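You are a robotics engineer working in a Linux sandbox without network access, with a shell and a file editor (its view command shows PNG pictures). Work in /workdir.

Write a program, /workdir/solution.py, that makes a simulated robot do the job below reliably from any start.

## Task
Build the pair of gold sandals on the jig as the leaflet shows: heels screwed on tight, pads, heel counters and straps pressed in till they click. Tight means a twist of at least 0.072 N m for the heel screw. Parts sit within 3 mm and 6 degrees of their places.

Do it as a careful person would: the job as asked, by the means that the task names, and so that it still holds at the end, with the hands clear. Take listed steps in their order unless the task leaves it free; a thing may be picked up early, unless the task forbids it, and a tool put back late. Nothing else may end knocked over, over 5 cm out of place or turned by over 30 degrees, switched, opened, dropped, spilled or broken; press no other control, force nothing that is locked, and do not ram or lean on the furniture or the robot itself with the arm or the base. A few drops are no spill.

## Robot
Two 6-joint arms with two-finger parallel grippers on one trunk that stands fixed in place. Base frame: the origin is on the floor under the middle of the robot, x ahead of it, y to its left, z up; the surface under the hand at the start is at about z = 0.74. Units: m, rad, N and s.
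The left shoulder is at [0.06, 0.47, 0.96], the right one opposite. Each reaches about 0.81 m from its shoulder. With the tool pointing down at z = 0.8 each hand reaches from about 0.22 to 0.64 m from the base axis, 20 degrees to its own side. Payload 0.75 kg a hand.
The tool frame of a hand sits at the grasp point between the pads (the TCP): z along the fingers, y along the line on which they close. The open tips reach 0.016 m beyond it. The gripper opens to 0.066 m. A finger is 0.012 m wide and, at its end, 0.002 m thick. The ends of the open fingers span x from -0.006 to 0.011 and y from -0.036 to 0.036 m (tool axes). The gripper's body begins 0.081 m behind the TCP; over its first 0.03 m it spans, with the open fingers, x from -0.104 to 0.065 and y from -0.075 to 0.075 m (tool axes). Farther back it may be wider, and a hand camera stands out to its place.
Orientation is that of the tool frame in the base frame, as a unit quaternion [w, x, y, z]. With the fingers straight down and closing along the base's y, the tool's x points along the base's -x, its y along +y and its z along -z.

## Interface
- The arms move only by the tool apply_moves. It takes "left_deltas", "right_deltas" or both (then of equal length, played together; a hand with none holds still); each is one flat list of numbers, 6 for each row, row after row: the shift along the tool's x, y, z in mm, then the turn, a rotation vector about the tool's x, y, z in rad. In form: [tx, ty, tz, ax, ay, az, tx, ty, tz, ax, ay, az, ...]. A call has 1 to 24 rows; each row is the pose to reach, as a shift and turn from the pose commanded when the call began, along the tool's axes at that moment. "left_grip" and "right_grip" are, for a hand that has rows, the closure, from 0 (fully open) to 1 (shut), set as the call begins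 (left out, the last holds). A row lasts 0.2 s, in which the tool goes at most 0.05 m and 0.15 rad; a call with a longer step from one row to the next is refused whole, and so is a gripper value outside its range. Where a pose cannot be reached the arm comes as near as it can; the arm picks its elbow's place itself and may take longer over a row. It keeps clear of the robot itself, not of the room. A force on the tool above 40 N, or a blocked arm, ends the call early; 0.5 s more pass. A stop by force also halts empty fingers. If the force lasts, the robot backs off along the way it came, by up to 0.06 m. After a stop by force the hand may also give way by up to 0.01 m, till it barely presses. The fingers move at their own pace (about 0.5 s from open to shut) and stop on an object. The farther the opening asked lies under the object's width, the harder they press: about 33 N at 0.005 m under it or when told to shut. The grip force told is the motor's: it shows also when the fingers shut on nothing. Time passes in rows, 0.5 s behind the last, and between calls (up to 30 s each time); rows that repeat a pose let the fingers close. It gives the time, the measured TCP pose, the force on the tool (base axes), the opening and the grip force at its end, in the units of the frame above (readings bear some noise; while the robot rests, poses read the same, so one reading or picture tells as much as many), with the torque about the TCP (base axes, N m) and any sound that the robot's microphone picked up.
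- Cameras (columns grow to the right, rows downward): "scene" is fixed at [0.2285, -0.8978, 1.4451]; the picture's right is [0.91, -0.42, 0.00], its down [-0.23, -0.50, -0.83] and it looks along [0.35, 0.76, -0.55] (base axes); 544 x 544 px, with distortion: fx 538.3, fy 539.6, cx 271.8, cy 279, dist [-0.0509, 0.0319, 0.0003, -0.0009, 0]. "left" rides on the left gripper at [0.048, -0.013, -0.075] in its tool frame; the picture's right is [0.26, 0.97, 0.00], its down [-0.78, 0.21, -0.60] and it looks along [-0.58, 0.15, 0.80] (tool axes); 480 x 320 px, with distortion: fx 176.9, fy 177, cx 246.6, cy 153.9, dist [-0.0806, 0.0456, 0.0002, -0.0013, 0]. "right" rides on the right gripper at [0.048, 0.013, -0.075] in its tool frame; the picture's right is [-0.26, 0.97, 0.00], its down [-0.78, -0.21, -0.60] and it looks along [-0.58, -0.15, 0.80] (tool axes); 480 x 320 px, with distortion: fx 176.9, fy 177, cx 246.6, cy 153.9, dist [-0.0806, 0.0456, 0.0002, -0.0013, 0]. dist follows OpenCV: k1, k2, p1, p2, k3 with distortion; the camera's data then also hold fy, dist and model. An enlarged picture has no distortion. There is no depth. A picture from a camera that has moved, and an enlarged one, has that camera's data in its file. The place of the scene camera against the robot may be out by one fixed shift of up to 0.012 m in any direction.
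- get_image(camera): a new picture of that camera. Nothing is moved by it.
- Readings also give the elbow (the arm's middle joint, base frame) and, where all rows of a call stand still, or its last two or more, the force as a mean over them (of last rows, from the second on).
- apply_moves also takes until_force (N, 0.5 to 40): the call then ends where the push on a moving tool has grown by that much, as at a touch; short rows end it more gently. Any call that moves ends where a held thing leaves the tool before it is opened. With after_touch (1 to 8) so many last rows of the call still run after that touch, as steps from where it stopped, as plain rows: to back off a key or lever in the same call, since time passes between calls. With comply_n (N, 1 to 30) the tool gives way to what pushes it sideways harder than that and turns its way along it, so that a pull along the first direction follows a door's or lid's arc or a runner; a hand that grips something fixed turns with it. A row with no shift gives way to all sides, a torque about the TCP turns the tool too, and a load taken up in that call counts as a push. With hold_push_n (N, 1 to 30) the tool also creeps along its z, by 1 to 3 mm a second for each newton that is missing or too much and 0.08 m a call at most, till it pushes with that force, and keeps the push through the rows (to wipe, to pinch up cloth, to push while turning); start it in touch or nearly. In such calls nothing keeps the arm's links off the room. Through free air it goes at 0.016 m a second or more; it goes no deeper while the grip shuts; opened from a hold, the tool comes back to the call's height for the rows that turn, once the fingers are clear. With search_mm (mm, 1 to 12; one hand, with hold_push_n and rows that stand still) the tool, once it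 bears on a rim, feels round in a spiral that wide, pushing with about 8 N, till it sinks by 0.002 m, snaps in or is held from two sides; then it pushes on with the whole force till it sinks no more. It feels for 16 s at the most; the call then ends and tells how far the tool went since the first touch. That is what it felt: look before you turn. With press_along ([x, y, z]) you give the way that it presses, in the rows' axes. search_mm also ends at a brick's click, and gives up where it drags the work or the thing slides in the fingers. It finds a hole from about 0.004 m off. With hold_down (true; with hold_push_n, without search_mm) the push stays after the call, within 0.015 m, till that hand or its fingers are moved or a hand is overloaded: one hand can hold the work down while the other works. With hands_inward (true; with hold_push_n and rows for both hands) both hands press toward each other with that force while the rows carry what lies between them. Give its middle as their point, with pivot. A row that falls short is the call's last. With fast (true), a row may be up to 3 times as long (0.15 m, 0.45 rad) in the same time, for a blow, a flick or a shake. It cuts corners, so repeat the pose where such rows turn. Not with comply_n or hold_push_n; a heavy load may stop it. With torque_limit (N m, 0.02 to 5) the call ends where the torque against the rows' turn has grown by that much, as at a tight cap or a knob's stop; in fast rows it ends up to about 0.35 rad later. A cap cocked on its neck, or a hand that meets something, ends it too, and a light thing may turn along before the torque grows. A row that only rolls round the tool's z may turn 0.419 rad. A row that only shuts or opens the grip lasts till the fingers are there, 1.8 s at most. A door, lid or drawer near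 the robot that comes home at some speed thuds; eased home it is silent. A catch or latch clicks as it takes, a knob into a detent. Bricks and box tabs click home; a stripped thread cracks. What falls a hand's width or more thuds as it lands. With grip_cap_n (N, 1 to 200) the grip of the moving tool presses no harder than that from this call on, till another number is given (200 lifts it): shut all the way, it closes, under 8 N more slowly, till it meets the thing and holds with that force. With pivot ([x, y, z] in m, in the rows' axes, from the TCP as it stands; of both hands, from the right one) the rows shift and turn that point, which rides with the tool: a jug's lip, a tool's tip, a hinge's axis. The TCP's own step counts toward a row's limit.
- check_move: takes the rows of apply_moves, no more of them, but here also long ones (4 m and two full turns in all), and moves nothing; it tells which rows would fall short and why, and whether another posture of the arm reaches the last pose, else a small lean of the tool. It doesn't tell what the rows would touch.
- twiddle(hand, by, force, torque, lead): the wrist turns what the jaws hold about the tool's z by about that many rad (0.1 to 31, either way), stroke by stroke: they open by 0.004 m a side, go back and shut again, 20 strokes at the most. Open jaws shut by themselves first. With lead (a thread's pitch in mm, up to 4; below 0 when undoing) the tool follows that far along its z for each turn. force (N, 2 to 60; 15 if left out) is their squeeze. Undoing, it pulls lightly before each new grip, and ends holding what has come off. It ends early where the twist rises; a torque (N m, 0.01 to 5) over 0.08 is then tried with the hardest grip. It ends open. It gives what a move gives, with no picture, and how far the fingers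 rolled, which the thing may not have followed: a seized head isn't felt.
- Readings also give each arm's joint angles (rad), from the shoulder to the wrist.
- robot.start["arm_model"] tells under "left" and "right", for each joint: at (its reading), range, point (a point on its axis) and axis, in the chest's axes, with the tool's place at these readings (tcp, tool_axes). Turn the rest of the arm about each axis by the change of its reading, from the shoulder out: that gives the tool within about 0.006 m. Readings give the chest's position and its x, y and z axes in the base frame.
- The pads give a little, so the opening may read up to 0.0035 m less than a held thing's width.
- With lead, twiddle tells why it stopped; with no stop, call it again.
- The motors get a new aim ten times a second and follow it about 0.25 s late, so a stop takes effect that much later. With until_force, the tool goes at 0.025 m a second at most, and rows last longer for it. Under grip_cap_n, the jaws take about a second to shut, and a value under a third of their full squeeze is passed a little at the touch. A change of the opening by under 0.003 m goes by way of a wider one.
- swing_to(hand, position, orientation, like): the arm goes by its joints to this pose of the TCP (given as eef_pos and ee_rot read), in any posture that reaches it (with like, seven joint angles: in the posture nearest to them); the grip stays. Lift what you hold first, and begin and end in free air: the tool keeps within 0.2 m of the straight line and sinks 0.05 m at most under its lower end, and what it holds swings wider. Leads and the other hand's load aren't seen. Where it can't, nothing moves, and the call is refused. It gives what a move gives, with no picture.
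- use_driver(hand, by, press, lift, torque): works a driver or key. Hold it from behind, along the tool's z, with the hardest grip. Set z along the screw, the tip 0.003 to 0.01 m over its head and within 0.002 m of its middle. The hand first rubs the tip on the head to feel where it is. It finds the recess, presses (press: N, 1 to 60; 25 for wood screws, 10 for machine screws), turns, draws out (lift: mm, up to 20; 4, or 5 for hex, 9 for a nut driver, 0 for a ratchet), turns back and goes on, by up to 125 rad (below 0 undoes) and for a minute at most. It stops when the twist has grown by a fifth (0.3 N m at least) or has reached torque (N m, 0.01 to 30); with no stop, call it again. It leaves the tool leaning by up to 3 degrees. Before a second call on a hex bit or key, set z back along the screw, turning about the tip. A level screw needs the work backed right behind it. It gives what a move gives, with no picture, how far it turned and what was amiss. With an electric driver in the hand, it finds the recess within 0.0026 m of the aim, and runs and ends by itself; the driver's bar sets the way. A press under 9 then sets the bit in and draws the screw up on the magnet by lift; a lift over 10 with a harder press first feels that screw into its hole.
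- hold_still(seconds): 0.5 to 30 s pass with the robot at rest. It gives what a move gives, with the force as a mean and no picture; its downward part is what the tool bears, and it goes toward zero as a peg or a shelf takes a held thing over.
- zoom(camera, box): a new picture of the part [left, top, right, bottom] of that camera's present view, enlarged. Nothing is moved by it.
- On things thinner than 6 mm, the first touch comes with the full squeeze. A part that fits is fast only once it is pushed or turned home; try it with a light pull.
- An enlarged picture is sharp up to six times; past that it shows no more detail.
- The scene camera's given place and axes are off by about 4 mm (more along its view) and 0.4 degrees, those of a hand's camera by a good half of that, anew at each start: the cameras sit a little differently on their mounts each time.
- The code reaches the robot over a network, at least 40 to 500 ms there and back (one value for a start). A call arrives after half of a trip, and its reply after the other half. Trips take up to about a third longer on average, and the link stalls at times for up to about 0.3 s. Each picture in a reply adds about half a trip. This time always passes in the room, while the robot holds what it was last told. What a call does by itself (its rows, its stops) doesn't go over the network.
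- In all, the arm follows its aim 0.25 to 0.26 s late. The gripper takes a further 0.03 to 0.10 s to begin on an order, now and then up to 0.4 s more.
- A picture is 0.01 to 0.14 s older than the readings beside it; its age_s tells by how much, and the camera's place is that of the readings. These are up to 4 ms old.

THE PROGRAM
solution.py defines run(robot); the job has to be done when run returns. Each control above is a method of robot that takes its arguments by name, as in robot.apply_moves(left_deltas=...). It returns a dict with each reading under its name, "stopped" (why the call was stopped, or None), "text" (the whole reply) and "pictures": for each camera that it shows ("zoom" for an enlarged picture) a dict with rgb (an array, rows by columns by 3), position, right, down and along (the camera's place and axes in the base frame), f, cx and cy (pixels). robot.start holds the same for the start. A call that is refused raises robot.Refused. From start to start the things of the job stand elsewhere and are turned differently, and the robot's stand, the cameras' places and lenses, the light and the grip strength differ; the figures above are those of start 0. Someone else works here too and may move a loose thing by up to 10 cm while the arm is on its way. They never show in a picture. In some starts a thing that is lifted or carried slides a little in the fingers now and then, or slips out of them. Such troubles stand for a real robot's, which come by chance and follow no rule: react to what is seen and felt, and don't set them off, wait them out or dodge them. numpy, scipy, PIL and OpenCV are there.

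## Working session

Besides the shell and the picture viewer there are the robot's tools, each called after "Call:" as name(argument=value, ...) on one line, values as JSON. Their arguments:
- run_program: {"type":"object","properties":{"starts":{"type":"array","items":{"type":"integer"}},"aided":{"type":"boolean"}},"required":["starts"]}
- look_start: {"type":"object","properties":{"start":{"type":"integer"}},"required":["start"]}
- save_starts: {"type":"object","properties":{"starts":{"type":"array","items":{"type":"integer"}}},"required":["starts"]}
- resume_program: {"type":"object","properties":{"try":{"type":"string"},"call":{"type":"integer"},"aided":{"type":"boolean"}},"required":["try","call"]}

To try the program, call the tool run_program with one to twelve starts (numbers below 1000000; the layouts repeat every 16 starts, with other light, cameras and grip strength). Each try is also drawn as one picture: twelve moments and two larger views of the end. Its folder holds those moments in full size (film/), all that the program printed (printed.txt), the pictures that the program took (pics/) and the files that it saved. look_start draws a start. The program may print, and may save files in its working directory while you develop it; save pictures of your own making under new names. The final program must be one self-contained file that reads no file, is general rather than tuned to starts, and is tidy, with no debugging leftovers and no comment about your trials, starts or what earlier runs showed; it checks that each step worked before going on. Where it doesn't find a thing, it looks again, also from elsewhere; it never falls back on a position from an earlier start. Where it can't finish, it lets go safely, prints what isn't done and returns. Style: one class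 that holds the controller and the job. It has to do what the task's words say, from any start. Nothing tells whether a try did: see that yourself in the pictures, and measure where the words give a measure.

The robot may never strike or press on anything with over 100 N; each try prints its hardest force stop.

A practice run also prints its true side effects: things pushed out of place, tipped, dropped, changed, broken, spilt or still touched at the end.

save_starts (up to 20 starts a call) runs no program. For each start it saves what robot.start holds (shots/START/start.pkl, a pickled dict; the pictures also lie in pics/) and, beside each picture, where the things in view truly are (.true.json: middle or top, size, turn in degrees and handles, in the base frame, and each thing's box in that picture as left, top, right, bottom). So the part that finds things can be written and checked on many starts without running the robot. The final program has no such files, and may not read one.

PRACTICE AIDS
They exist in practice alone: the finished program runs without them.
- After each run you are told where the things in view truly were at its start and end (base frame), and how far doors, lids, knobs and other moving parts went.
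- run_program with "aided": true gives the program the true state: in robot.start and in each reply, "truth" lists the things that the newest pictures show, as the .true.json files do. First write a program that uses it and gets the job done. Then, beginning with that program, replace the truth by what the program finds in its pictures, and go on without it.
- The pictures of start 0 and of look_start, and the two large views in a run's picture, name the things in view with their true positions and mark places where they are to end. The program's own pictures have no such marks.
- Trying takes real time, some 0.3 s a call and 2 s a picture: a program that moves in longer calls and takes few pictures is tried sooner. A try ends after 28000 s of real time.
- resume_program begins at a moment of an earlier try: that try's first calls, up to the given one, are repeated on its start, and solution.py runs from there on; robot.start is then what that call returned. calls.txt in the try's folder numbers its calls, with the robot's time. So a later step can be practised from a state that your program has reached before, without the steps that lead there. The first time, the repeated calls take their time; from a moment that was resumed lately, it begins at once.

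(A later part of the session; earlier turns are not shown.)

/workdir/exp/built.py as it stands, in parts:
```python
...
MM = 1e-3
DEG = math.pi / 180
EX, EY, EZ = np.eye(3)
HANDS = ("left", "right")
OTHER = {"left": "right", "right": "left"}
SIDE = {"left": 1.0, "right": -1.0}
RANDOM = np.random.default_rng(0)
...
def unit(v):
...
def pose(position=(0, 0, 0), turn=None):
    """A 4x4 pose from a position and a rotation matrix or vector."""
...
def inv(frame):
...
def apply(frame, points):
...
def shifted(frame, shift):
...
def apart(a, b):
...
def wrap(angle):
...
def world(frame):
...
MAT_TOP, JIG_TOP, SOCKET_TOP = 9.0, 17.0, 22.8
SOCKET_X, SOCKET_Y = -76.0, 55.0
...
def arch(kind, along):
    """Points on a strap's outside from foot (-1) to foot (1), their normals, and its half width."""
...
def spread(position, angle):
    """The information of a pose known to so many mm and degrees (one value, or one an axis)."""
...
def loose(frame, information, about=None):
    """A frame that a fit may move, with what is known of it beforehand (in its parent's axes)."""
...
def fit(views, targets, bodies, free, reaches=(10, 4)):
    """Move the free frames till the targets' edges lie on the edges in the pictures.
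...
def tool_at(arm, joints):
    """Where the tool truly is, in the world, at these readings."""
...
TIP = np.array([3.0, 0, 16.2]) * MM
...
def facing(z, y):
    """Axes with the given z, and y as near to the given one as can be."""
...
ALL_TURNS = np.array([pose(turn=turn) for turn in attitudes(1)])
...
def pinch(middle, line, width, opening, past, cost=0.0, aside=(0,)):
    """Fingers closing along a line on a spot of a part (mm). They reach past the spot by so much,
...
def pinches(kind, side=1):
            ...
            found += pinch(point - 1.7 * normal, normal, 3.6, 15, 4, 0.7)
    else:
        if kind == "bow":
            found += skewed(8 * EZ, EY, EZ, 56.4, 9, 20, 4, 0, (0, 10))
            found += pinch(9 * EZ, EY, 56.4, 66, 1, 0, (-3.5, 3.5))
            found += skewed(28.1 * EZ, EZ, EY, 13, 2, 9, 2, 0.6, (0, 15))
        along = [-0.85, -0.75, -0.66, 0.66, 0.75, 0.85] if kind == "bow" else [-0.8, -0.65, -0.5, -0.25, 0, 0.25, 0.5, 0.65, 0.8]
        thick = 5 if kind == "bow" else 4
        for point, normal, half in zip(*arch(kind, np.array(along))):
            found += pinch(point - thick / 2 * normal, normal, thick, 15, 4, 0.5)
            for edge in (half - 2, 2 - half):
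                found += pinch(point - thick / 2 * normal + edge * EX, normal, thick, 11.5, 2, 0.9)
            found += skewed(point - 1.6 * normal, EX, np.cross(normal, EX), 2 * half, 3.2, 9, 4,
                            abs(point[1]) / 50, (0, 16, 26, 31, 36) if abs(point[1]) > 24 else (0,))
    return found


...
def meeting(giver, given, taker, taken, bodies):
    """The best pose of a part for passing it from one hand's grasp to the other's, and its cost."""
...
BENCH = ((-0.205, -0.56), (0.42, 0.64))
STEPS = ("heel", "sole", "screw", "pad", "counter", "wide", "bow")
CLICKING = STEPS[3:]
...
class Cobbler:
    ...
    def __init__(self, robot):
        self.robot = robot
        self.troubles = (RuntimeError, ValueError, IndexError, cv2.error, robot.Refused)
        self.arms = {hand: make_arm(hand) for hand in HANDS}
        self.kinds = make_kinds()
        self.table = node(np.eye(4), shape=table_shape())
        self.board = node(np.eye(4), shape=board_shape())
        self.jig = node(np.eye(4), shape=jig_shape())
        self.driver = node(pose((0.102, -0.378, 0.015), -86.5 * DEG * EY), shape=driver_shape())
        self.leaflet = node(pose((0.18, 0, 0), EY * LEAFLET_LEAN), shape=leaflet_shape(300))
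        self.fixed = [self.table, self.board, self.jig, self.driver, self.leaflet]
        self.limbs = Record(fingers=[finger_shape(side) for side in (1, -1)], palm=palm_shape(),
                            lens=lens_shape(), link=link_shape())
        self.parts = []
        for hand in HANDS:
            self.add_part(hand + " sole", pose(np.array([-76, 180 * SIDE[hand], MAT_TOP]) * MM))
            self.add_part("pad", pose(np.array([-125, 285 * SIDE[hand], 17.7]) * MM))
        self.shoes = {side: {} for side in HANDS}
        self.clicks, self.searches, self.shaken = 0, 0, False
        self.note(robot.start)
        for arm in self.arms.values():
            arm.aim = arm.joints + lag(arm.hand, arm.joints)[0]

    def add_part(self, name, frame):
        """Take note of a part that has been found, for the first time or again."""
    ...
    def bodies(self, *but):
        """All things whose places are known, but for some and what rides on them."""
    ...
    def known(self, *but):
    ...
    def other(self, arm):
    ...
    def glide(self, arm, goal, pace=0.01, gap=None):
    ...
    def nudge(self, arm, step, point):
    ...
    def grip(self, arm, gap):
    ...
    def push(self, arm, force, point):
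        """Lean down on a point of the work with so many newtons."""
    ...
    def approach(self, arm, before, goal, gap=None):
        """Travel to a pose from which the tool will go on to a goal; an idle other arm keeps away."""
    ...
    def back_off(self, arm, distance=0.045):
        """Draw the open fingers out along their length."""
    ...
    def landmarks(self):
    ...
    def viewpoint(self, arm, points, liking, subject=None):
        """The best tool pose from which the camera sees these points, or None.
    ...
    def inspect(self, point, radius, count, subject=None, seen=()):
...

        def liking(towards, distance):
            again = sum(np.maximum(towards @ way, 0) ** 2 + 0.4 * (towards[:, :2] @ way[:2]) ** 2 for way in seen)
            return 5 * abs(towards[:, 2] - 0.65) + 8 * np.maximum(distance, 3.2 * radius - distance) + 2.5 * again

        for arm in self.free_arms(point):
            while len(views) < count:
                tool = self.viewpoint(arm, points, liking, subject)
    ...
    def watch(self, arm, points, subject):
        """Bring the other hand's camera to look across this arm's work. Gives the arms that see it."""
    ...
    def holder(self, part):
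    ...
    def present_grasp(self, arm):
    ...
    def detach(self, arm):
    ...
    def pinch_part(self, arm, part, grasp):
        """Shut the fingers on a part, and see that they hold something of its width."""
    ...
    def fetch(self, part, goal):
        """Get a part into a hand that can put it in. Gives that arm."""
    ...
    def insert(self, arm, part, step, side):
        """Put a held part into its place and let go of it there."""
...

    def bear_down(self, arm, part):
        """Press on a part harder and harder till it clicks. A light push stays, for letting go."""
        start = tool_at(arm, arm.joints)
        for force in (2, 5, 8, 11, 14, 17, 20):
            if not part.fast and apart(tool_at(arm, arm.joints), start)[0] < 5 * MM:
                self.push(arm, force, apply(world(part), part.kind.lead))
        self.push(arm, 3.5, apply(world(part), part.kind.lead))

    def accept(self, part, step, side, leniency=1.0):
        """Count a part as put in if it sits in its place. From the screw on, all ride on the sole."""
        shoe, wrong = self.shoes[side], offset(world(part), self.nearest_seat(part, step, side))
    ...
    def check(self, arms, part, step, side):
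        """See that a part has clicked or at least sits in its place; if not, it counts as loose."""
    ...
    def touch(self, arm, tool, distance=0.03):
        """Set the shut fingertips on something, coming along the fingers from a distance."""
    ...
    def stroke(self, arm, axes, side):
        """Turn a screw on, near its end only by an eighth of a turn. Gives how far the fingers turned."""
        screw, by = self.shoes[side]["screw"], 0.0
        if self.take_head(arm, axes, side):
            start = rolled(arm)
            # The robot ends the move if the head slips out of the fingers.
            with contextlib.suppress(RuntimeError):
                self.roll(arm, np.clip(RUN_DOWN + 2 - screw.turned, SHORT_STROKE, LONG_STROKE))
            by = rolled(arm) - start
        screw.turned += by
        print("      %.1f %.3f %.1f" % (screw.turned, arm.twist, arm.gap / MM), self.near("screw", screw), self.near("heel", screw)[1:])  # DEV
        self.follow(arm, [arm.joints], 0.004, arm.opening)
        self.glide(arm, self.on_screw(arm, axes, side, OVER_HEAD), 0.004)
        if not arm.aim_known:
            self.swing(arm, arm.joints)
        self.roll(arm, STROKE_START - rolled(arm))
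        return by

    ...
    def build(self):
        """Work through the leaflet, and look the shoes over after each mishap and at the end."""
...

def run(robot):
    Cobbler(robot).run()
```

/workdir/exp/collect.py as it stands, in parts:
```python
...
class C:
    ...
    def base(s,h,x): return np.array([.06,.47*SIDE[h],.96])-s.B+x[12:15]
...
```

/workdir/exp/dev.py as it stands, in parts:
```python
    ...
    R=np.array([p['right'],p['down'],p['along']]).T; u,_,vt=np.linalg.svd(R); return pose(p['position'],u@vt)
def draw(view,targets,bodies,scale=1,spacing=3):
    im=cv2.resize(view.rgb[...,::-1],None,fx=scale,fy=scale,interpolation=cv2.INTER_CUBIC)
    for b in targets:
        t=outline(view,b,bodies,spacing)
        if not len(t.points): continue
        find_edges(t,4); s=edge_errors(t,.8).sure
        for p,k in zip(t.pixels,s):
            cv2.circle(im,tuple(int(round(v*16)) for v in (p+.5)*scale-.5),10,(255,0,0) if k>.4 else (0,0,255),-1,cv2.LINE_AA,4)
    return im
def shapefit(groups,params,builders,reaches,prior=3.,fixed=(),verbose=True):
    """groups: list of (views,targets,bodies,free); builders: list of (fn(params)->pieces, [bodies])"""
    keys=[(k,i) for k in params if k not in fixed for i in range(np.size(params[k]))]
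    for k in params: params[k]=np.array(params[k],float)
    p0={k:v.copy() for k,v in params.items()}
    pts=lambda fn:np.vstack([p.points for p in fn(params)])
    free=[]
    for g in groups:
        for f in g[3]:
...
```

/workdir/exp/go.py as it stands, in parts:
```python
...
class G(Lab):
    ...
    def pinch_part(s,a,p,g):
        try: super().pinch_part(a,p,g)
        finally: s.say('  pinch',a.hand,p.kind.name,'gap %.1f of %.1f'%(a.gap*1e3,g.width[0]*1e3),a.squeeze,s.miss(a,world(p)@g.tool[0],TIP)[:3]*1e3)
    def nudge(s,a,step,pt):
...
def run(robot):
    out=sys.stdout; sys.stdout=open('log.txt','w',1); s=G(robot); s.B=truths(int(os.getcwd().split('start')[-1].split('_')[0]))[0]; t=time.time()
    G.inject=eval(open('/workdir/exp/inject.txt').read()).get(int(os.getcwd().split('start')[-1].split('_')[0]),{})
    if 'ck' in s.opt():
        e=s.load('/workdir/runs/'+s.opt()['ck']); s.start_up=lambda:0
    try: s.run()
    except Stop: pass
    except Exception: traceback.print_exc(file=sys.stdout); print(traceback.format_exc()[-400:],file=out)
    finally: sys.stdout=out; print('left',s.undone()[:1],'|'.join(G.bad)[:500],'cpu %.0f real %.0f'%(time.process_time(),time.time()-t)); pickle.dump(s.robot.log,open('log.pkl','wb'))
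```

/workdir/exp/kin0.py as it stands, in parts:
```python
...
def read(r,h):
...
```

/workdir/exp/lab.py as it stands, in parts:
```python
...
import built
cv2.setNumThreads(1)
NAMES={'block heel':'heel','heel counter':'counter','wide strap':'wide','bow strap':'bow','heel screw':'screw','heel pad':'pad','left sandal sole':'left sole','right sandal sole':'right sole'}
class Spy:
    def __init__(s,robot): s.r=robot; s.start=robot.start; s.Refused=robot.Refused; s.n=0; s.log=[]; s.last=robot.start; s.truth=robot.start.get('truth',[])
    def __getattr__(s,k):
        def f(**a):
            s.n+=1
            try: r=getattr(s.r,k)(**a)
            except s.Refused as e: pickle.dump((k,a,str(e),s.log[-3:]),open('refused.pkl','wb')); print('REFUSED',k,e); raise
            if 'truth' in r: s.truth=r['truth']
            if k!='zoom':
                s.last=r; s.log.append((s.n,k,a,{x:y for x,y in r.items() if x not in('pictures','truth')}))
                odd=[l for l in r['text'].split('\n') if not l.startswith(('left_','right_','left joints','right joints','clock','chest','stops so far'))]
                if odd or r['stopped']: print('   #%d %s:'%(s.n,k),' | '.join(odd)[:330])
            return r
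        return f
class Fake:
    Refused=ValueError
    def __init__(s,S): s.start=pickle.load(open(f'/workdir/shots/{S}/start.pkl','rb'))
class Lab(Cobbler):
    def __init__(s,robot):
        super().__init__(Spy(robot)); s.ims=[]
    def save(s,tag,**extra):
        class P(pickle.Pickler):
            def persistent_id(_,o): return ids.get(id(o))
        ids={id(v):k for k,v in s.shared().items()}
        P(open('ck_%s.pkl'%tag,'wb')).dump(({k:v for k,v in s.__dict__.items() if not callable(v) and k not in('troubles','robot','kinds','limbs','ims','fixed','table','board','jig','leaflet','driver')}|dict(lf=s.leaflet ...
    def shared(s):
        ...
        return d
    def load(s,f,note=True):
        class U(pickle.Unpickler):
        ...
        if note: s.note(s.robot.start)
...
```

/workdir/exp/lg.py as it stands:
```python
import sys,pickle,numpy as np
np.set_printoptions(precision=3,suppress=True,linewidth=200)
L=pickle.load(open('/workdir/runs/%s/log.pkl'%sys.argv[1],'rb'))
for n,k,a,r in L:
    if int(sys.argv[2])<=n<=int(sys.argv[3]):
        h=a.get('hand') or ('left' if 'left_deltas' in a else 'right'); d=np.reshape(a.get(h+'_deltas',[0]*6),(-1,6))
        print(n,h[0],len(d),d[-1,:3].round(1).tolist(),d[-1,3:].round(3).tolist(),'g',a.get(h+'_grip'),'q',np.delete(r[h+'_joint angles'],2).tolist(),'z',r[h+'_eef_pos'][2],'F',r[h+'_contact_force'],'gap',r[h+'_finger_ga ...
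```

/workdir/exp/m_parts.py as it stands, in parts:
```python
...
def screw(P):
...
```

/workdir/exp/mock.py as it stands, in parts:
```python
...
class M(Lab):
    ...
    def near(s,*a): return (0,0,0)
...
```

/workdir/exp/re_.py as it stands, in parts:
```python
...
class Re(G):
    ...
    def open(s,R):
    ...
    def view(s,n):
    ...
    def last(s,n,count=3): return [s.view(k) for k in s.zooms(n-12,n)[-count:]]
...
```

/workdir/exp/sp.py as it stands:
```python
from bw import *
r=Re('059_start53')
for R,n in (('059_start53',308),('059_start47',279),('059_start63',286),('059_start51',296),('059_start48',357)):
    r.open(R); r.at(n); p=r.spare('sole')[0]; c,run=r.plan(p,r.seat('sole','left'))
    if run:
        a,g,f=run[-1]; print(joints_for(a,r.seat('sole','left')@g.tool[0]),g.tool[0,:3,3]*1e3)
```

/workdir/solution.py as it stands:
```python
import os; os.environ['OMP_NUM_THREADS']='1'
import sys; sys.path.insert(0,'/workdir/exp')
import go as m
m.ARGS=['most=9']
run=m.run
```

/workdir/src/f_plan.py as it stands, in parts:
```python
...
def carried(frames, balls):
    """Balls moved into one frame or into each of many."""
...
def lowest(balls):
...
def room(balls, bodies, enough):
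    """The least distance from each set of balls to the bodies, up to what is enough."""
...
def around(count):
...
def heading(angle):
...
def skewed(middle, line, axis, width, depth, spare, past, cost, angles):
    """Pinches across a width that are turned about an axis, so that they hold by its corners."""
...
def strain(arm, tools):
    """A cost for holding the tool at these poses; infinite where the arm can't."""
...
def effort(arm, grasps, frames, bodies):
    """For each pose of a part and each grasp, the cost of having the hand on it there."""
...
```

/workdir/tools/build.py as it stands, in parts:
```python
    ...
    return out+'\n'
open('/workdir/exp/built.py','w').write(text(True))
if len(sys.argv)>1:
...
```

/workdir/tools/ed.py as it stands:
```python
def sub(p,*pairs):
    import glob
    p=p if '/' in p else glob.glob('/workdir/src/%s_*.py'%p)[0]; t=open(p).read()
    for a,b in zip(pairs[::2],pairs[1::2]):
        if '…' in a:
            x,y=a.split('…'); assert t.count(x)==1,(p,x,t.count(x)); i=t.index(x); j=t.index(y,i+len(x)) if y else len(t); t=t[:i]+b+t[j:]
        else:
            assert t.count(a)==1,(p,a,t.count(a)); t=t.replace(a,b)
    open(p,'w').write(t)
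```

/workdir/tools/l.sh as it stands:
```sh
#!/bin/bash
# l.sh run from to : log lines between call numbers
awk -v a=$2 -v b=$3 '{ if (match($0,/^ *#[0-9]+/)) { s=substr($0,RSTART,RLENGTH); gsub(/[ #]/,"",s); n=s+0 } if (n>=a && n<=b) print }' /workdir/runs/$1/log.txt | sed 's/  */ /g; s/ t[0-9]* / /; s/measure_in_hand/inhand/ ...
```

```bash
cd /workdir; python - <<'E'
import sys; sys.path.insert(0,'tools')
from ed import sub
sub('f',"        for x, turn, cost in ((67…    elif kind == \"screw\"",
'''        for (x, turn, cost), askew in itertools.product(((67, 0.03, 0), (45, 0.1, 1), (25, 0, 3.5)), (0, 20)):
            found += skewed((x, side * edges(x).mean(), under(x) + 4), heading(90 * DEG + side * turn), EZ,
                            np.ptp(edges(x)), 30, 20, 8, cost + askew / 15, [askew])
''')
sub('m',"    def put_down(self, arm):…    def fetch(",
'''    def free_spot(self, arm):
        """A pose on the board for what the arm holds, upright or with its top towards the arm."""
        part, grasp, side = arm.held, self.present_grasp(arm), SIDE[arm.hand]
        if part.kind.name.endswith("sole") and not any(other.parent is part for other in self.parts):
            stand = STANDS[part.kind.name.split()[0]]
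            if (room(carried(stand, part.shape.balls), self.known(part), 0.01) > 3 * MM
                    and effort(arm, grasp, stand[None], self.bodies(part)).min() < np.inf):
                return stand
        turns = np.vstack([[pose(turn=EZ * angle) for angle in around(12)], ALL_TURNS]) @ pose(-part.shape.middle)
        frames = np.array([shifted(turn, (x, side * y, (MAT_TOP - 1) * MM - lowest(carried(turn, part.shape.balls))))
                           for x in (-0.12, -0.02, 0.05, 0.1) for y in (0.16, 0.21, 0.34) for turn in turns])
        wanted = unit(arm.base[:3, 3] - frames[:, :3, 3])
        cost = (strain(arm, frames @ grasp.tool[0]) - 0.7 * np.sum(frames[:, :3, 2] * wanted, 1)
                - (frames[:, 2, 2] > 0.999) + 0.3 * RANDOM.random(len(frames)))
        for k in np.argsort(cost)[:min(600, np.sum(cost < np.inf))]:
            balls = carried(shifted(frames[k], 6 * MM * EZ), part.shape.balls)
            if (np.all(np.abs(balls[:, :2]) < MAT_HALF) and room(balls, self.bodies(part), 0.01) > 4 * MM
                    and room(balls, self.bodies(part, self.table, self.board), 0.02) > 0.012
                    and effort(arm, grasp, frames[k][None], self.bodies(part)).min() < np.inf):
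                return frames[k]
        raise RuntimeError("no room to put the %s down" % part.kind.name)

    def put_down(self, arm):
        part, tool = arm.held, self.free_spot(arm) @ inv(arm.held.local)
        self.approach(arm, shifted(tool, 0.04 * EZ), tool)
        self.glide(arm, tool, 0.006)
        self.detach(arm)
        part.in_doubt = True
        self.grip(arm, arm.opening)
        self.back_off(arm)

''',
"    def bear_down(self, arm, part):…    def accept(",
'''    def bear_down(self, arm, part):
        """Press on a part harder and harder till it clicks. A light push stays, for letting go."""
        start, force = tool_at(arm, arm.joints), -1
        while force < 20 and not part.fast and apart(tool_at(arm, arm.joints), start)[0] < 5 * MM:
            force += 3
            self.push(arm, force, apply(world(part), part.kind.lead))
        if force > 5 or part.kind.name != "pad":
            self.push(arm, 3.5, apply(world(part), part.kind.lead))

''')
sub('j','''self.add_part(hand + " sole", pose(np.array([-76, 180 * SIDE[hand], MAT_TOP]) * MM))''','''self.add_part(hand + " sole", STANDS[hand])''',
'''STEPS = (''','''MAT_HALF = (0.17, 0.42)
STANDS = {hand: pose(np.array([SOCKET_X, 180 * SIDE[hand], MAT_TOP]) * MM) for hand in HANDS}
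STEPS = (''')
E
python tools/build.py; cd exp; python sp.py; cat pops.py; python pops.py pad 059 | cut -c1-220 | head -50
```

```text
#308 t0   plan left sole 6.6 l53/t56
[ 1.13  1.19  0.71 -1.11  1.02 -1.48] [16.52 -0.01 50.95]
#279 t0   plan left sole 2.6 l50/t45
[ 1.04  1.07  0.87 -0.91  0.97 -1.62] [37.12  1.78 46.22]
#286 t0   plan left sole 2.6 l50/t45
[ 1.04  1.07  0.87 -0.91  0.97 -1.62] [37.12  1.78 46.22]
#296 t0   plan left sole 2.6 l50/t11
[ 0.94  1.08  0.63 -0.16  1.29 -1.99] [40.48  2.11 50.  ]
#357 t0   plan left sole 1.9 l50/t34
[ 1.06  0.98  0.96 -0.67  1.03 -1.71] [37.99  1.86 47.69]
from lab import *
import glob
np.set_printoptions(precision=1,suppress=True)
for R in sorted(glob.glob('/workdir/runs/05[5-9]_*')+glob.glob('/workdir/runs/06*')):
    if not os.path.exists(R+'/log.txt') or not os.path.exists(R+'/log.pkl') or sys.argv[2:] and sys.argv[2] not in R: continue
    L=pickle.load(open(R+'/log.pkl','rb')); S=[(int(l.split()[0][1:]),l.split()[3]) for l in open(R+'/log.txt') if ' STEP ' in l]
    for i,(n,k,a,r) in enumerate(L):
        if 'snap' in r['text']:
            st=[x for m,x in S if m<n][-1]; h='left' if 'left_deltas' in a else 'right'; pop=[j for j in range(6) if i+j<len(L) and 'pop' in L[i+j][3]['text']]
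            if st!=sys.argv[1] and not pop: continue
            T=[forward(h,read_joints(h,x[3])) for x in L[i:i+5]]; q=read_joints(h,r)
            print(R[-10:].replace('start',''),n,st,h[0],'gap%.0f lean%.0f j3 %.1f'%(r[h+'_finger_gap']*1e3,np.arccos(-T[0][2,2])/DEG,q[2]),'POP%s'%pop if pop else '      ',*[np.round(L[i+j][3][h+'_contact_force']).astype(int) for j in (1,2,3)],(apply(T[3],TIP)-apply(T[2],TIP))*1e3)
59_47 1118 pad l gap28 lean15 j3 0.8 POP[2] [1 0 8] [-7 10  1] [-6  8 -2] [-1.6  2.  17.4]
59_47 1132 pad l gap3 lean27 j3 1.0        [ 6 -4 10] [ 5 -4  8] [-5  6 -2] [-6.5  2.1 14.6]
59_47 1175 pad r gap28 lean7 j3 1.2        [-1 -2  9] [ 5  4 10] [4 4 0] [-1.3  1.4 16.2]
59_48 1240 pad l gap28 lean11 j3 1.0 POP[1] [ 4 -5 11] [-2  4  0] [ 3 -6  0] [-0.5  2.5 17. ]
59_48 1259 pad r gap2 lean17 j3 1.1 POP[3] [3 4 9] [4 5 7] [ 0  0 -1] [-5.4 -2.1 11.9]
59_48 1288 pad r gap3 lean17 j3 1.2        [0 0 6] [ 0 -1  5] [0 0 0] [-3.9 -2.1 14. ]
59_48 1327 pad r gap28 lean4 j3 1.4        [1 3 9] [-1  4  9] [-3 -2 -1] [ 1.5 -1.8 16.3]
59_49 1209 pad l gap28 lean5 j3 1.3        [ 1 -1  7] [ 1 -1  8] [1 0 0] [ 0.2 -1.3 17.4]
59_49 1257 pad r gap28 lean6 j3 1.3 POP[1] [ 2  2 10] [0 1 1] [4 6 0] [ 3.  -0.2 16.9]
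59_49 1259 pad r gap42 lean6 j3 1.3        [4 6 0] [ 1  0 -2] [ 0  0 -1] [0.2 0.1 0.8]
59_50 1159 pad l gap28 lean3 j3 0.9        [0 3 6] [1 0 0] [ 4 -7  0] [ 0.2 -0.8 17.7]
59_50 1195 pad r gap28 lean3 j3 1.5        [ 0 -2  9] [ 0 -1  2] [-2 -1  0] [-0.4  1.4 17.9]
59_52 1164 pad l gap28 lean12 j3 0.9 POP[2] [ 4 -6 10] [ 2 -2  7] [-1  1  0] [-1.2  3.4 15.6]
59_52 1180 pad r gap2 lean3 j3 1.2        [1 0 9] [2 2 8] [2 0 0] [-0.5 -0.2 16.3]
59_52 1218 pad r gap28 lean2 j3 1.7        [2 2 5] [2 1 9] [ 0 -1 -1] [-0.6 -0.7 15.9]
59_53 1162 pad l gap28 lean34 j3 1.0        [ 1 -1  7] [-3  4  0] [ 3 -4  0] [-4.6  5.  15.9]
59_53 1199 pad r gap28 lean3 j3 1.4 POP[2] [-1 -2  7] [-3  0  3] [2 1 0] [ 0.9  1.8 17.7]
59_53 1213 pad r gap2 lean2 j3 1.3        [-1 -1  6] [-1  0  6] [-1  1  0] [-0.3 -0.5 15.2]
59_56 1110 pad l gap27 lean12 j3 1.0 POP[2] [ 4 -3  5] [0 2 0] [-4  6 -2] [-1.9  1.2 18. ]
59_56 1124 pad l gap1 lean14 j3 1.1        [ 2 -3  8] [ 3 -3  8] [ 4 -7  1] [-2.   2.  14.9]
59_56 1166 pad r gap28 lean2 j3 1.4 POP[1] [-2 -1  5] [3 1 3] [4 4 1] [-0.5  1.7 17.7]
59_56 1183 pad r gap2 lean3 j3 1.4 POP[3] [-1 -1  8] [-1  0  7] [3 4 0] [ 0.6  0.2 16.1]
59_56 1210 pad r gap1 lean3 j3 1.4 POP[3] [ 2  1 12] [ 0 -1 10] [4 3 0] [ 0.7  0.8 14.1]
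59_56 1239 pad r gap1 lean3 j3 1.4 POP[3] [1 2 8] [3 4 9] [-3 -1 -1] [ 0.9  0.3 15.5]
59_56 1266 pad r gap2 lean3 j3 1.4        [-3 -4  5] [-4 -4  5] [2 2 0] [ 0.8  0.3 15.5]
59_58 1307 pad l gap28 lean1 j3 1.1        [ 5 -8 12] [0 2 6] [ 0 -1  0] [-1.5 -0.4 17.6]
59_58 1344 pad r gap28 lean6 j3 1.7        [ 1  2 10] [0 0 2] [1 1 0] [ 1.5 -0.1 16.1]
59_59 1140 pad l gap28 lean11 j3 1.0 POP[2] [ 4 -7  8] [ 2 -1  7] [-4  4 -2] [-2.2  3.  15.6]
59_59 1152 pad l gap2 lean13 j3 1.0 POP[3] [ 0  1 11] [0 2 8] [-3  4 -1] [-7.2 -0.1 14.3]
59_59 1174 pad l gap2 lean14 j3 1.1 POP[3] [0 2 7] [0 1 6] [ 0 -1 -1] [-5.   1.5 15.8]
59_59 1197 pad l gap2 lean13 j3 1.0 POP[3] [ 4 -3  7] [ 4 -5  9] [-3  3 -1] [-6.5  0.1 14.1]
59_59 1223 pad r gap2 lean14 j3 1.0 POP[3] [4 6 8] [ 4  5 10] [ 1  2 -1] [-4.9  0.7 14.8]
59_59 1250 pad r gap2 lean7 j3 0.9        [-3 -2  7] [-2 -3  7] [6 8 0] [ 1.  -1.5 16.3]
59_59 1287 pad r gap28 lean1 j3 1.4        [ 0 -2  8] [2 2 1] [ 0 -1 -1] [-1.   2.6 16.8]
59_61 1206 pad l gap28 lean4 j3 1.2        [-2  1  6] [-1  2  2] [ 5 -6  1] [ 0.1 -2.2 18.7]
59_61 1240 pad r gap28 lean3 j3 1.4        [0 1 4] [-1 -2  2] [-1 -1 -1] [ 0.3  1.4 16.8]
59_63 1139 pad l gap28 lean26 j3 1.1        [-2  0  7] [-3  0  8] [ 3 -3  0] [ 1.4  7.7 14.9]
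59_63 1176 pad r gap28 lean5 j3 1.1 POP[1] [-2 -1  7] [-2 -2  4] [7 6 0] [-0.8  1.1 14.7]
59_63 1178 pad r gap42 lean5 j3 1.2        [7 6 0] [1 1 0] [ 0  1 -1] [ 0.4 -0.6  0.5]
```

```bash
cd /workdir; python - <<'E'
import sys; sys.path.insert(0,'tools')
from ed import sub
sub('f',"        for (x, turn, cost), askew…    elif kind == \"screw\"",
'''        for x, turn, cost, angles in ((67, 0.03, 0, [0]), (45, 0.1, 1, [0]), (25, 0, 2.5, [0, 10])):
            found += skewed((x, side * edges(x).mean(), under(x) + 4), heading(90 * DEG + side * turn), EZ,
                            np.ptp(edges(x)), 30, 20, 8, cost, angles)
''')
sub('m','''        if way.width[0] > 0:
            self.pinch_part(arm, part, way)
…        self.check(self.watch(''','''        if way.width[0] > 0:
            self.pinch_part(arm, part, way)
            self.bear_down(arm, part)
            self.grip(arm, arm.opening)
        else:
            self.touch(arm, world(part) @ way.tool[0])
            self.bear_down(arm, part)
            self.nudge(arm, np.r_[0.012 * EZ, 0, 0, 0], TIP)
        self.back_off(arm)
''',
'''        if self.holder(part) is not None:
            self.put_down(self.holder(part))
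        raise RuntimeError("no way''','''        if self.holder(part) is not None:
            part.missed.append(inv(part.local))
            self.put_down(self.holder(part))
        raise RuntimeError("no way''',
'''till it clicks. A light push stays, for letting go."""''','''till it clicks. A light push stays, for letting go.

        A pad comes off again under a small shove, so the arm stirs no more than it must on it.
        """''')
E
python tools/build.py; cd exp; python sp.py; cd ..; tools/l.sh 059_start58 340 385 230; grep -B4 "fingers missed" runs/059_start47/log.txt runs/059_start63/log.txt | cut -c14-150
```

```text
#308 t0   plan left sole 4.6 l57/t45
[ 1.07  1.07  0.84 -0.85  0.85 -1.78] [17.2   1.37 52.56]
#279 t0   plan left sole 2.6 l50/t45
[ 1.04  1.07  0.87 -0.91  0.97 -1.62] [37.12  1.78 46.22]
#286 t0   plan left sole 2.6 l50/t45
[ 1.04  1.07  0.87 -0.91  0.97 -1.62] [37.12  1.78 46.22]
#296 t0   plan left sole 2.6 l50/t11
[ 0.94  1.08  0.63 -0.16  1.29 -1.99] [40.48  2.11 50.  ]
#357 t0   plan left sole 1.9 l50/t34
[ 1.06  0.98  0.96 -0.67  1.03 -1.71] [37.99  1.86 47.69]
#341 meas gauge 2 0.93 [-0.1 0.7 0.1 0.1 0.1 -0.1]
#359 creep 17 (0.7 -2.2 5.6|9)(0.6 -2.0 5.5|8)(0.0 -1.2 5.6|-1)(-0.4 0.1 4.9|5)(-0.3 0.2 4.9|6)(0.1 0.3 4.5|4)(0.1 0.3 4.4|2)(0.1 0.3 4.2|2)(0.1 0.3 4.0|2)
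#362 meas gauge 2 0.94 [-0.1 -0.1 -0.1 0. -0.1 0.1]
#376 creep 13 (0.3 -1.2 7.1|1)(-0.3 0.3 6.4|-0)(-0.4 0.4 6.3|1)(-0.3 0.4 6.2|1)(-0.2 0.4 6.1|-0)(0.8 -1.0 5.7|5)(0.7 -1.0 5.7|4)(0.7 -1.1 5.7|9)(0.6 -1.1 5.7|10)
Mishap: the heel does not go in
#382 MISHAP ['advance', 'advance', 'insert']
t47/log.txt-#1300 t1920   plan wide 4.9 l15/t23>r21/t45
t47/log.txt-#1300 t1920   plan wide 2.5 l18/t36
t47/log.txt-#1303 t1946    meas close_in 1 0.94 [-0.4  0.8 -0.2 -0.   0.  -0.2]
t47/log.txt-#1312 t1963   pinch left wide gap 32.5 of 18.3 0.0 [ 23.3  10.1 -37.6]
t47/log.txt:Mishap: the fingers missed the wide

t63/log.txt-#1311 t1691   plan wide 4.9 l15/t23>r21/t45
t63/log.txt-#1311 t1691   plan wide 2.5 l18/t36
t63/log.txt-#1314 t1716    meas close_in 1 0.91 [ 0.5  0.3  0.  -0.2 -0.2 -0.1]
t63/log.txt-#1330 t1740   pinch left wide gap 32.1 of 18.3 0.0 [ 23.7  11.  -38.1]
t63/log.txt:Mishap: the fingers missed the wide
```

```bash
cd /workdir; python exp/lg.py 059_start47 1305 1311 | cut -c1-200; grep -A14 "fingers missed" runs/059_start47/log.txt | cut -c1-130 | tail -13; tools/l.sh 059_start58 270 340 200
```

```text
1305 l 6 [0.3, 0.1, 4.0] [0.001, 0.002, 0.002] g None q [0.237, 0.714, 1.527, -0.834, 0.475, 0.82] z 0.8026 F [2.6, -1.3, -2.2] gap 0.0326
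1306 l 8 [-0.3, 0.5, 14.9] [-0.002, -0.003, -0.0] g None q [0.225, 0.757, 1.489, -0.843, 0.459, 0.827] z 0.7915 F [1.8, -0.3, -1.5] gap 0.0326
1307 l 3 [0.7, -0.4, 0.9] [0.001, 0.001, 0.0] g None q [0.227, 0.759, 1.492, -0.834, 0.463, 0.813] z 0.7891 F [-2.9, 1.3, -1.0] gap 0.0326
1308 l 3 [0.2, 0.2, -0.0] [-0.001, 0.003, 0.001] g None q [0.225, 0.761, 1.485, -0.829, 0.463, 0.81] z 0.7899 F [4.3, -1.7, -0.7] gap 0.0326
1309 l 5 [0.0, 0.0, 0.0] [0.0, 0.0, 0.0] g 1.0 q [0.223, 0.761, 1.489, -0.841, 0.461, 0.826] z 0.7896 F [6.0, -1.3, 0.6] gap 0.0029
1310 l 3 [0.0, 0.0, 0.0] [0.0, 0.0, 0.0] g 0.5102225140419223 q [0.223, 0.759, 1.489, -0.826, 0.463, 0.805] z 0.7887 F [2.5, -0.8, -0.6] gap 0.0325
1311 l 8 [0.5, 0.5, -14.6] [0.004, 0.005, -0.0] g None q [0.234, 0.712, 1.527, -0.822, 0.471, 0.813] z 0.8031 F [4.7, -1.4, -0.7] gap 0.0325
#1318 t1979    meas look_over 2 0.88 [ 0.8  0.2  1.6 -0.4  0.6  0.1]
#1318 t1979   over left [-0.4  1.3  1.8 -0.3  0.6 -0.8] True ([16, 54, 43], -91.0, 0)
#1323 t1995    meas look_over 2 0.88 [-0.1  0.5 -0.6  0.2 -0.1 -0.1]
#1323 t1995   over right [-0.2  0.9 -0.1  0.1 -0.1 -0.4] True ([16, -55, 43], -90.0, 0)
#1329 t2010  examine [136. 470.  24.] ('wide', array([101., 460.,   6.]), 'up 0.12')
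#1329 t2010 STEP wide ['left', 'right']
#1329 t2010   plan wide 5.4 l4/t99>r19/t46
#1329 t2010   plan wide 7.7 r4/t90>l15/t34>r21/t45
#1329 t2010   plan wide 5.4 r4/t90>l19/t46
#1329 t2010   plan wide 4.6 l4/t101>r22/t34
#1329 t2010   plan wide 5.4 r4/t90>l19/t46
#1331 t2033    meas close_in 1 0.84 [ 0.2 -0.4 -0.1 -0.  -0.   0.3]
#1337 t2045   pinch right wide gap 2.8 of 4.0 33.1 [-0.5 -0.2 -0.9]
#273 meas gauge 2 0.91 [-0.3 0.5 -1.4 -0.2 0.1 -0.1]
#290 creep 16 (0.9 -1.6 5.9|4)(0.6 -1.3 5.9|-2)(-0.9 1.2 5.7|2)(-0.8 0.9 5.4|5)(-0.7 0.8 5.3|2)(-0.7 0.7 5.3|2)(-0.7 0.7 5.3|2)(0.3 -1.0 5.3|6)(0.2 -1.0 5.1|9)
#293 meas gauge 2 0.92 [-0. 0.1 -0.3 -0. -0.2 0. ]
#310 creep 16 (1.3 -0.6 5.6|7)(1.4 -0.8 5.6|10)(1.3 -0.9 5.6|8)(1.2 -0.9 5.6|8)(-0.9 -0.6 4.6|11)(-1.4 -0.6 4.4|12)(-1.9 -0.7 4.3|8)(-2.0 -0.5 4.1|8)(-2.1 -0.3 3.9|9)
#313 meas gauge 2 0.92 [3.1 0.1 0.6 -0.2 -4.2 0.2]
#316 meas gauge 2 0.91 [-0.3 0. -0.2 0.1 0.1 -0.1]
#335 creep 18 (1.3 -1.5 5.6|8)(1.2 -1.4 5.6|4)(1.1 -1.1 5.5|8)(0.2 -0.1 5.3|3)(-3.0 0.7 4.1|6)(-3.4 0.7 4.0|1)(-3.4 0.7 3.9|2)(-3.5 0.8 3.8|4)(-3.7 0.8 3.7|4)
#338 meas gauge 2 0.92 [4.2 -0.9 0.2 -0.5 -5.6 -0.3]
```

```bash
cd /workdir; cat > tools/unused.py <<'E'
import ast,re,sys
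t=open('/workdir/solution.py').read(); m=ast.parse(t); names=set()
for n in ast.walk(m):
    if isinstance(n,(ast.FunctionDef,ast.ClassDef)): names.add(n.name)
    elif isinstance(n,ast.Name) and isinstance(n.ctx,ast.Store): names.add(n.id)
    elif isinstance(n,ast.alias): names.add(n.asname or n.name)
    elif isinstance(n,ast.arg): names.add(n.arg)
print('unused',[x for x in names if len(re.findall(r'\b%s\b'%x,t))<2])
st={n.attr for n in ast.walk(m) if isinstance(n,ast.Attribute) and isinstance(n.ctx,ast.Store)}|{k.arg for n in ast.walk(m) if isinstance(n,ast.Call) and getattr(n.func,'id','') in('Record','node') for k in n.keywords}
ld={n.attr for n in ast.walk(m) if isinstance(n,ast.Attribute) and isinstance(n.ctx,ast.Load)}
print('attrs',st-ld)
for f in ast.walk(m):
    if isinstance(f,ast.FunctionDef):
        s={n.id for n in ast.walk(f) if isinstance(n,ast.Name) and isinstance(n.ctx,ast.Store)}|{a.arg for a in f.args.args}; l={n.id for n in ast.walk(f) if isinstance(n,ast.Name) and isinstance(n.ctx,ast.Load)}
        if s-l-{'_','self'}: print(f.name,s-l-{'_','self'})
print('lines',t.count('\n'),'long',[(i+1,len(l)) for i,l in enumerate(t.split('\n')) if len(l)>120])
E
python tools/build.py final; python tools/unused.py; grep -n "def wrap" -A3 src/*.py; grep -n "squeeze\|\.twist\|twist=" src/*.py | cut -c1-150; cat exp/mock.py
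```

```text
unused ['wrap', '__init__']
attrs {None, 'twist', 'along', 'squeeze', 'edge'}
lines 2646 long [(968, 121), (1014, 122), (1029, 129), (1320, 121), (1893, 131), (1986, 124), (2019, 121), (2135, 121), (2405, 122)]
src/a_geom.py:82:def wrap(angle):
src/a_geom.py-83-    return (angle + math.pi) % (2 * math.pi) - math.pi
src/j_core.py:36:                  gap=WIDEST, opening=WIDEST, squeeze=0.0, twist=0.0, held=None, task=None)
src/j_core.py:139:            arm.squeeze = reply[arm.hand + "_finger_force"]
src/j_core.py:140:            arm.twist = -np.dot(reply[arm.hand + "_moment"], forward(arm.hand, arm.joints)[:3, 2])
src/m_handle.py:328:        print("      %.1f %.3f %.1f" % (screw.turned, arm.twist, arm.gap / MM), self.near("screw", screw), self.near("heel", screw
# offline run of the whole job with an ideal robot and no vision: finds exceptions, missing routes and plans. args: starts (with tmp/partsS.pkl)
from lab import *
import traceback
class Bot:
    class Refused(Exception): pass
    def __init__(s,S):
        s.start=pickle.load(open('/workdir/shots/0/start.pkl','rb')); s.q={h:read_joints(h,s.start) for h in HANDS}
        s.cmd={h:forward(h,s.q[h]+lag(h,s.q[h])[0]) for h in HANDS}; s.gap={h:.066 for h in HANDS}; s.w={h:0 for h in HANDS}; s.t=0; s.sound=''
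    def reply(s):
        r=dict(stopped=None,text=s.sound,clock=s.t); s.sound=''
        for h in HANDS:
            a=inverse(h,s.cmd[h]); sag,fr=lag(h,a); s.q[h]=np.clip(s.q[h],a-sag-fr,a-sag+fr); T=forward(h,s.q[h]); x,y,z,w=Rotation.from_matrix(T[:3,:3]).as_quat()
            r.update({h+'_eef_pos':T[:3,3]+shoulder_of(h),h+'_ee_rot':[w,x,y,z],h+'_joint angles':np.insert(s.q[h],2,0),h+'_finger_gap':max(s.gap[h],s.w[h]),h+'_finger_force':0,h+'_moment':[0,0,0],h+'_contact_force':[0,0,0]})
        return r
    def apply_moves(s,**k):
        for h in HANDS:
            if h+'_deltas' in k:
                d=np.reshape(k[h+'_deltas'],(-1,6)); assert 0<len(d)<=24 and np.isfinite(d).all(); c=s.cmd[h]; p=np.eye(4)
                for r in d:
                    n=pose(r[:3]*MM,r[3:]); a,b=apart(n,p); assert a<=.05 and (b<=.15 or b<=.419 and abs(r[3:5]).max()<1e-6),(a,b); p=n
                    s.cmd[h]=c@n; a=inverse(h,s.cmd[h]); sag,fr=lag(h,a); s.q[h]=np.clip(s.q[h],a-sag-fr,a-sag+fr)
                s.t+=.2*len(d)+.8
            if h+'_grip' in k: s.gap[h]=.066*(1-k[h+'_grip'])
        return s.reply()
    def swing_to(s,hand,position,orientation,like):
        w,x,y,z=orientation; s.cmd[hand]=pose(position-shoulder_of(hand),Rotation.from_quat([x,y,z,w]).as_matrix()); return s.reply()
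    def zoom(s,**k): return dict(pictures=dict(zoom=s.start['pictures']['left']))
class M(Lab):
    def find_board(s): pass
    def near(s,*a): return (0,0,0)
    def survey(s,arm): return s.snap(arm)
    def measure(s,views,part,*a,**k):
        if part.kind.name=='screw' and part.turned>37: part.local[2,3]=SEAT_TOP*MM
        return 1.0
    def comb(s,*a):
        for n,f in s.P:
            if 'sole' not in n and n!='pad': s.inspect(f[:3,3],.04,3); s.add_part(n,f)
    def pinch_part(s,a,p,g): s.robot.r.w[a.hand]=g.width[0]; super().pinch_part(a,p,g)
    def take_head(s,a,*k): s.robot.r.w[a.hand]=.0085; return super().take_head(a,*k)
    def back_off(s,a,*k): s.robot.r.w[a.hand]=0; super().back_off(a,*k)
    def push(s,a,F,pt):
        if F==5: s.robot.r.sound='heard: snap'
        super().push(a,F*.1,pt)
    def find_head(s,arms,side): super().find_head(arms,side); return s.shoes[side]['screw'].turned
    def over_screw(s,sc):
        r=super().over_screw(sc); print('  lean %.0f'%(np.arccos(min(1,-r[1][2,2]))/DEG),file=out); return r
    def steady(s,a,side): super().steady(a,side); print('  steady',a.task,file=out)
    def look_over(s,side):
        if os.environ.get('KICK') in s.shoes[side] and not hasattr(s,'kicked'): s.kicked=1; p=s.shoes[side]['sole']; p.local=nudged(p.local,np.array([0,0,0,0,0,.2*SIDE[side]])); print('  kicked',file=out)
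        super().look_over(side)
    def pick(s,a,p,g):
        if hasattr(s,'kicked'): print('  pick',p.kind.name,file=out)
        super().pick(a,p,g)
    def check(s,arms,p,step,side):
        w=offset(world(p),s.nearest_seat(p,step,side))/np.repeat([MM,DEG],3)
        if abs(w).max()>1.2: print('  off',step,w.round(1),file=out)
        p.local,p.parent=s.nearest_seat(p,step,side),None; super().check(arms,p,step,side)
    def find_again(s,part): part.in_doubt=False
    def plan(s,part,goal):
        c,run=super().plan(part,goal)
        if c>7: print('  plan',part.kind.name,'%.1f'%c,'>'.join('%s%.0f'%(a.hand[0],g.width[0]*1e3) for a,g,f in run),file=out)
        return c,run
    def mishap(s):
        print(' MISHAP',s.undone()[0],sys.exc_info()[1],[f.name for f in traceback.extract_tb(sys.exc_info()[2])][1:],file=out); s.bad+=1
        if s.bad>2: raise KeyError
built.unturned=lambda a,b:a>38.5
built.find_leaflet=lambda *a:None
out=sys.stdout; sys.stdout=open(os.devnull,'w')
for S in sys.argv[1:]:
    S,L=int(S.split(":")[0]),int(S.split(":")[-1])
    s=M(Bot(S)); s.bad=0; s.P,F=pickle.load(open(f'/workdir/tmp/parts{S}.pkl','rb')); keep=s.parts; s.from_truth(L); s.parts=keep; s.leaflet.local=F; s.leaflet.shape=leaflet_shape(220); t=time.time()
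    try: s.run()
    except KeyError: pass
    except Exception: traceback.print_exc(file=out)
    print(L%16,'left',s.undone()[:1],'calls',s.robot.n,'t %.0f cpu %.0f'%(s.robot.r.t,time.time()-t),file=out,flush=True)
```

```bash
cd /workdir; grep -n "along=\|edge=\|\.edge\b" src/*.py | cut -c1-170; for n in 968 1014 1029 1320 1893 1986 2019 2135 2405; do sed -n ${n}p solution.py; done
```

```text
src/d_vision.py:126:                  edge=edges[edge[k]][keep], along=along[keep])
    axes = facing(np.c_[np.sqrt(1 - height ** 2)[:, None] * np.c_[np.cos(angle), np.sin(angle)], height], EY + 0.01 * EX)
            found += pinch(3.2 * EZ, heading(angle), 29, 42, 2) + pinch(3.2 * EZ, heading(angle), 29, 42, 1.5, 0, (-4, 4))
        along = [-0.85, -0.75, -0.66, 0.66, 0.75, 0.85] if kind == "bow" else [-0.8, -0.65, -0.5, -0.25, 0, 0.25, 0.5, 0.65, 0.8]
    points, normals = middles[:, None] + spots @ turns.transpose(0, 2, 1), shape.normals[face] @ turns.transpose(0, 2, 1)
        result = fit([view], self.landmarks(), self.bodies(), [loose(view.camera, spread(10, 3) if known < 4 else spread(2, 0.6))],
            other, points, lambda towards, far: 5 * abs(towards[:, 2] - 0.45) + 6 * far + 3 * (towards @ own) ** 2, subject)
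        return [(kind, frame) for kind, frame in found if np.linalg.norm(apply(frame, kind.shape.middle) - point) < 0.03]
                more, frame = meeting(self.arms[OTHER[hand]], grasps[[run[-2][1]]], self.arms[hand], grasps[[k]], bodies)
        costs = np.array([own + effort(arm, ways, world(part)[None], self.bodies(part))[0] for arm in self.arms.values()])
```

```bash
cd /workdir; sed -n 104,127p src/d_vision.py; python - <<'E'
import sys; sys.path.insert(0,'tools')
from ed import sub
sub('a','''def wrap(angle):
    return (angle + math.pi) % (2 * math.pi) - math.pi''','')
sub('d',''',
                  edge=edges[edge[k]][keep], along=along[keep])''',')')
sub('j',' squeeze=0.0, twist=0.0,','','''            arm.squeeze = …            if arm.held is not None:''','')
sub('f','''    axes = facing(np.c_[np.sqrt(1 - height ** 2)[:, None] * np.c_[np.cos(angle), np.sin(angle)], height], EY + 0.01 * EX)''',
'''    radius = np.sqrt(1 - height ** 2)
    axes = facing(np.c_[radius * np.cos(angle), radius * np.sin(angle), height], EY + 0.01 * EX)''',
'''29, 42, 2) + pinch(''','''29, 42, 2)
            found += pinch(''',
'''        along = [-0.85, -0.75…        for point, normal, half''','''        along, thick = ([0.66, 0.75, 0.85], 5) if kind == "bow" else ([0, 0.25, 0.5, 0.65, 0.8], 4)
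''','arch(kind, np.array(along))','arch(kind, np.unique(np.outer(along, (1, -1))))')
sub('g','''    points, normals = middles[:, None] + spots @ turns.transpose(0, 2, 1), shape''','''    points = middles[:, None] + spots @ turns.transpose(0, 2, 1)
    normals = shape''')
sub('k','''        result = fit([view], self.landmarks(), self.bodies(), [loose(view.camera, spread(10, 3) if…        if result.found.sum() > 200''',
'''        doubt, reaches = (spread(10, 3), (10, 5, 4)) if known < 4 else (spread(2, 0.6), (5, 4))
        result = fit([view], self.landmarks(), self.bodies(), [loose(view.camera, doubt)], reaches)
''','''        tool = None if other.held is not None else self.viewpoint(…        if tool is None:
            return [arm]''','''
        def liking(towards, distance):
            return 5 * abs(towards[:, 2] - 0.45) + 6 * distance + 3 * (towards @ own) ** 2

        tool = None if other.held is not None else self.viewpoint(other, points, liking, subject)
''','''for kind, frame in found if np''','''for kind, frame in found
                if np''')
sub('l','''                more, frame = meeting(self.arms[OTHER[hand]], grasps[[run[-2][1]]], self''','''                giver, given = self.arms[OTHER[hand]], grasps[[run[-2][1]]]
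                more, frame = meeting(giver, given, self''')
sub('m','''self.bodies(part))[0] for arm in self.arms.values()])''','''self.bodies(part))[0]
                          for arm in self.arms.values()])''',
'''        print("      %.1f %.3f %.1f" % (screw.turned, arm.twist, arm.gap / MM), self.near("screw", screw), self.near("heel", screw)[1:])  # DEV''',
'''        print("      %.1f 0 %.1f" % (screw.turned, arm.gap / MM), self.near("screw", screw), self.near("heel", screw)[1:])  # DEV''')
sub('exp/go.py','a.squeeze,',"s.robot.last[a.hand+'_finger_force'],")
E
grep -n "# DEV" src/*.py | grep -v "import" | cut -c1-140
cat > tools/logged.py <<'E'
# self-contained solution.py = built + logger (no truth, no file reads)
import re,sys,subprocess
subprocess.run([sys.executable,'/workdir/tools/build.py'])
def cut(f,a,b): t=open('/workdir/exp/'+f).read(); return t[t.index(a):t.index(b) if b else None]
t="import os,sys,time,pickle,traceback; os.environ['OMP_NUM_THREADS']='1'\n"+open('/workdir/exp/built.py').read()+"cv2.setNumThreads(1)\n"
t+=cut('dev.py','def draw','def shapefit')+cut('lab.py','class Spy','class Fake')+cut('lab.py','class Lab','    def load')+cut('go.py','np.set_print','def run(robot)')
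t+='''G.near=lambda s,*a:('','')
ARGS=%r
def run(robot):
    out=sys.stdout; sys.stdout=open('log.txt','w',1); s=G(robot); t=time.time()
'''%sys.argv[1:]+cut('go.py','    try: s.run()',None)
open('/workdir/solution.py','w').write(t); compile(t,'s','exec')
E
python tools/logged.py most=14 real=5000; cd exp; (python mock.py 19 21 & python mock.py 22 26; wait)
```

```text
    edges = np.flatnonzero(rim | (shape.sharp & facing[:, 0]))
    a, b = apply(frame, shape.points)[shape.ends[edges].T]
    cuts = np.ceil(np.linalg.norm(b - a, axis=1) / 0.01 + 1e-9).astype(int)
    edge = np.repeat(np.arange(len(edges)), cuts)
    share = 1 / cuts[edge]
    begin = (np.arange(len(edge)) - (np.cumsum(cuts) - cuts)[edge]) * share
    (p, q), depth = project(view, a[edge] + (b - a)[edge] * np.array([begin, begin + share])[..., None])
    shown = (depth.min(0) > 0.02) & (framed(view, p) | framed(view, q))
    length = np.linalg.norm(q - p, axis=1) * shown
    marks = np.arange(spacing / 2, length.sum(), max(spacing, length.sum() / 500))
    k = np.searchsorted(np.cumsum(length), marks)
    along = begin[k] + share[k] * (1 - (np.cumsum(length)[k] - marks) / length[k])
    points = a[edge[k]] + (b - a)[edge[k]] * along[:, None]
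    pixels, depth = project(view, points)
    normals = unit(q - p)[k] @ [[0, 1], [-1, 0]]
    probes = pixels + np.array([0, -2.2, 2.2])[:, None, None] * normals
    reach, paint, _ = (v.reshape(3, -1) for v in cast(*sight(view, probes), bodies + view.blinds))
    distance = np.linalg.norm(points - eye, axis=1)
    keep = (framed(view, pixels, 4) & (reach[0] > distance - 0.6 * MM)
            & (reach[1:].min(0) > distance - 0.012 - 12 * depth / view.f))
    return Record(view=view, body=body, points=apply(inv(frame), points[keep]), pixels=pixels[keep],
                  normals=normals[keep], paint=paint[1:, keep], scale=view.f / depth[keep],
                  edge=edges[edge[k]][keep], along=along[keep])

src/g_find.py:307:    print("      alike %.2f" % np.corrcoef([cross[radius < 24] for cross in crosses])[0, 1])  # DEV
src/m_handle.py:309:        print("      off %.1f %.1f" % (across / MM, along / MM))  # DEV
src/m_handle.py:329:        print("      %.1f 0 %.1f" % (screw.turned, arm.gap / MM), self.near("screw", screw), self.near("heel", screw)[1:
src/m_handle.py:352:        print("      lean %.0f" % (math.acos(min(-axes[2, 2], 1)) / DEG))  # DEV
src/m_handle.py:451:                self.mishap()  # DEV
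  plan heel 7.6 l47>r37>l47
  lean 0
  lean 3
  off counter [ 0.  -0.  -1.6  0.1  0.1  0. ]
  off wide [ 0.3 -1.4 -0.6 -0.4 -0.1  0.2]
  off bow [-0.4  0.4 -1.4  0.1  0.1 -0. ]
3 left [] calls 1421 t 1930 cpu 83
  off heel [ 0.  -0.  -1.2  0.   0.   0. ]
  lean 0
  lean 0
  off bow [-0.7  0.4 -1.6  0.1  0.2 -0.1]
6 left [] calls 1388 t 1910 cpu 101
  plan heel 7.3 l47>r37>l47
  plan heel 9.4 l47>r37>l46
  plan heel 9.4 l47>r37>l46
  plan heel 9.4 l47>r37>l46
  plan heel 9.1 l47>r37>l46
  lean 0
  lean 2
  plan counter 15.3 r54>l4>r54>l4>r54
  plan counter 7.9 r54>l4
  plan counter 12.0 l54>r4>l54>r4
  off counter [-1.2 -0.6 -1.8 -0.1  0.4  0.1]
  plan counter 15.3 r54>l4>r54>l4>r54
  plan counter 13.9 r54>l4>r54>l4>r54
  plan counter 10.3 l4>r54>l4>r54
  plan counter 7.4 r54>l4>r54
  off bow [-0.3  0.4 -1.4  0.1  0.1 -0. ]
5 left [] calls 1545 t 2214 cpu 126
  lean 0
  lean 0
  off counter [ 0.1  0.  -1.6  0.   0.  -0. ]
  plan bow 7.5 r13>l11
  plan bow 7.5 r13>l11
  plan bow 7.5 r13>l11
  off bow [-0.   0.3 -1.4  0.1  0.1  0. ]
10 left [] calls 1649 t 2239 cpu 151
```

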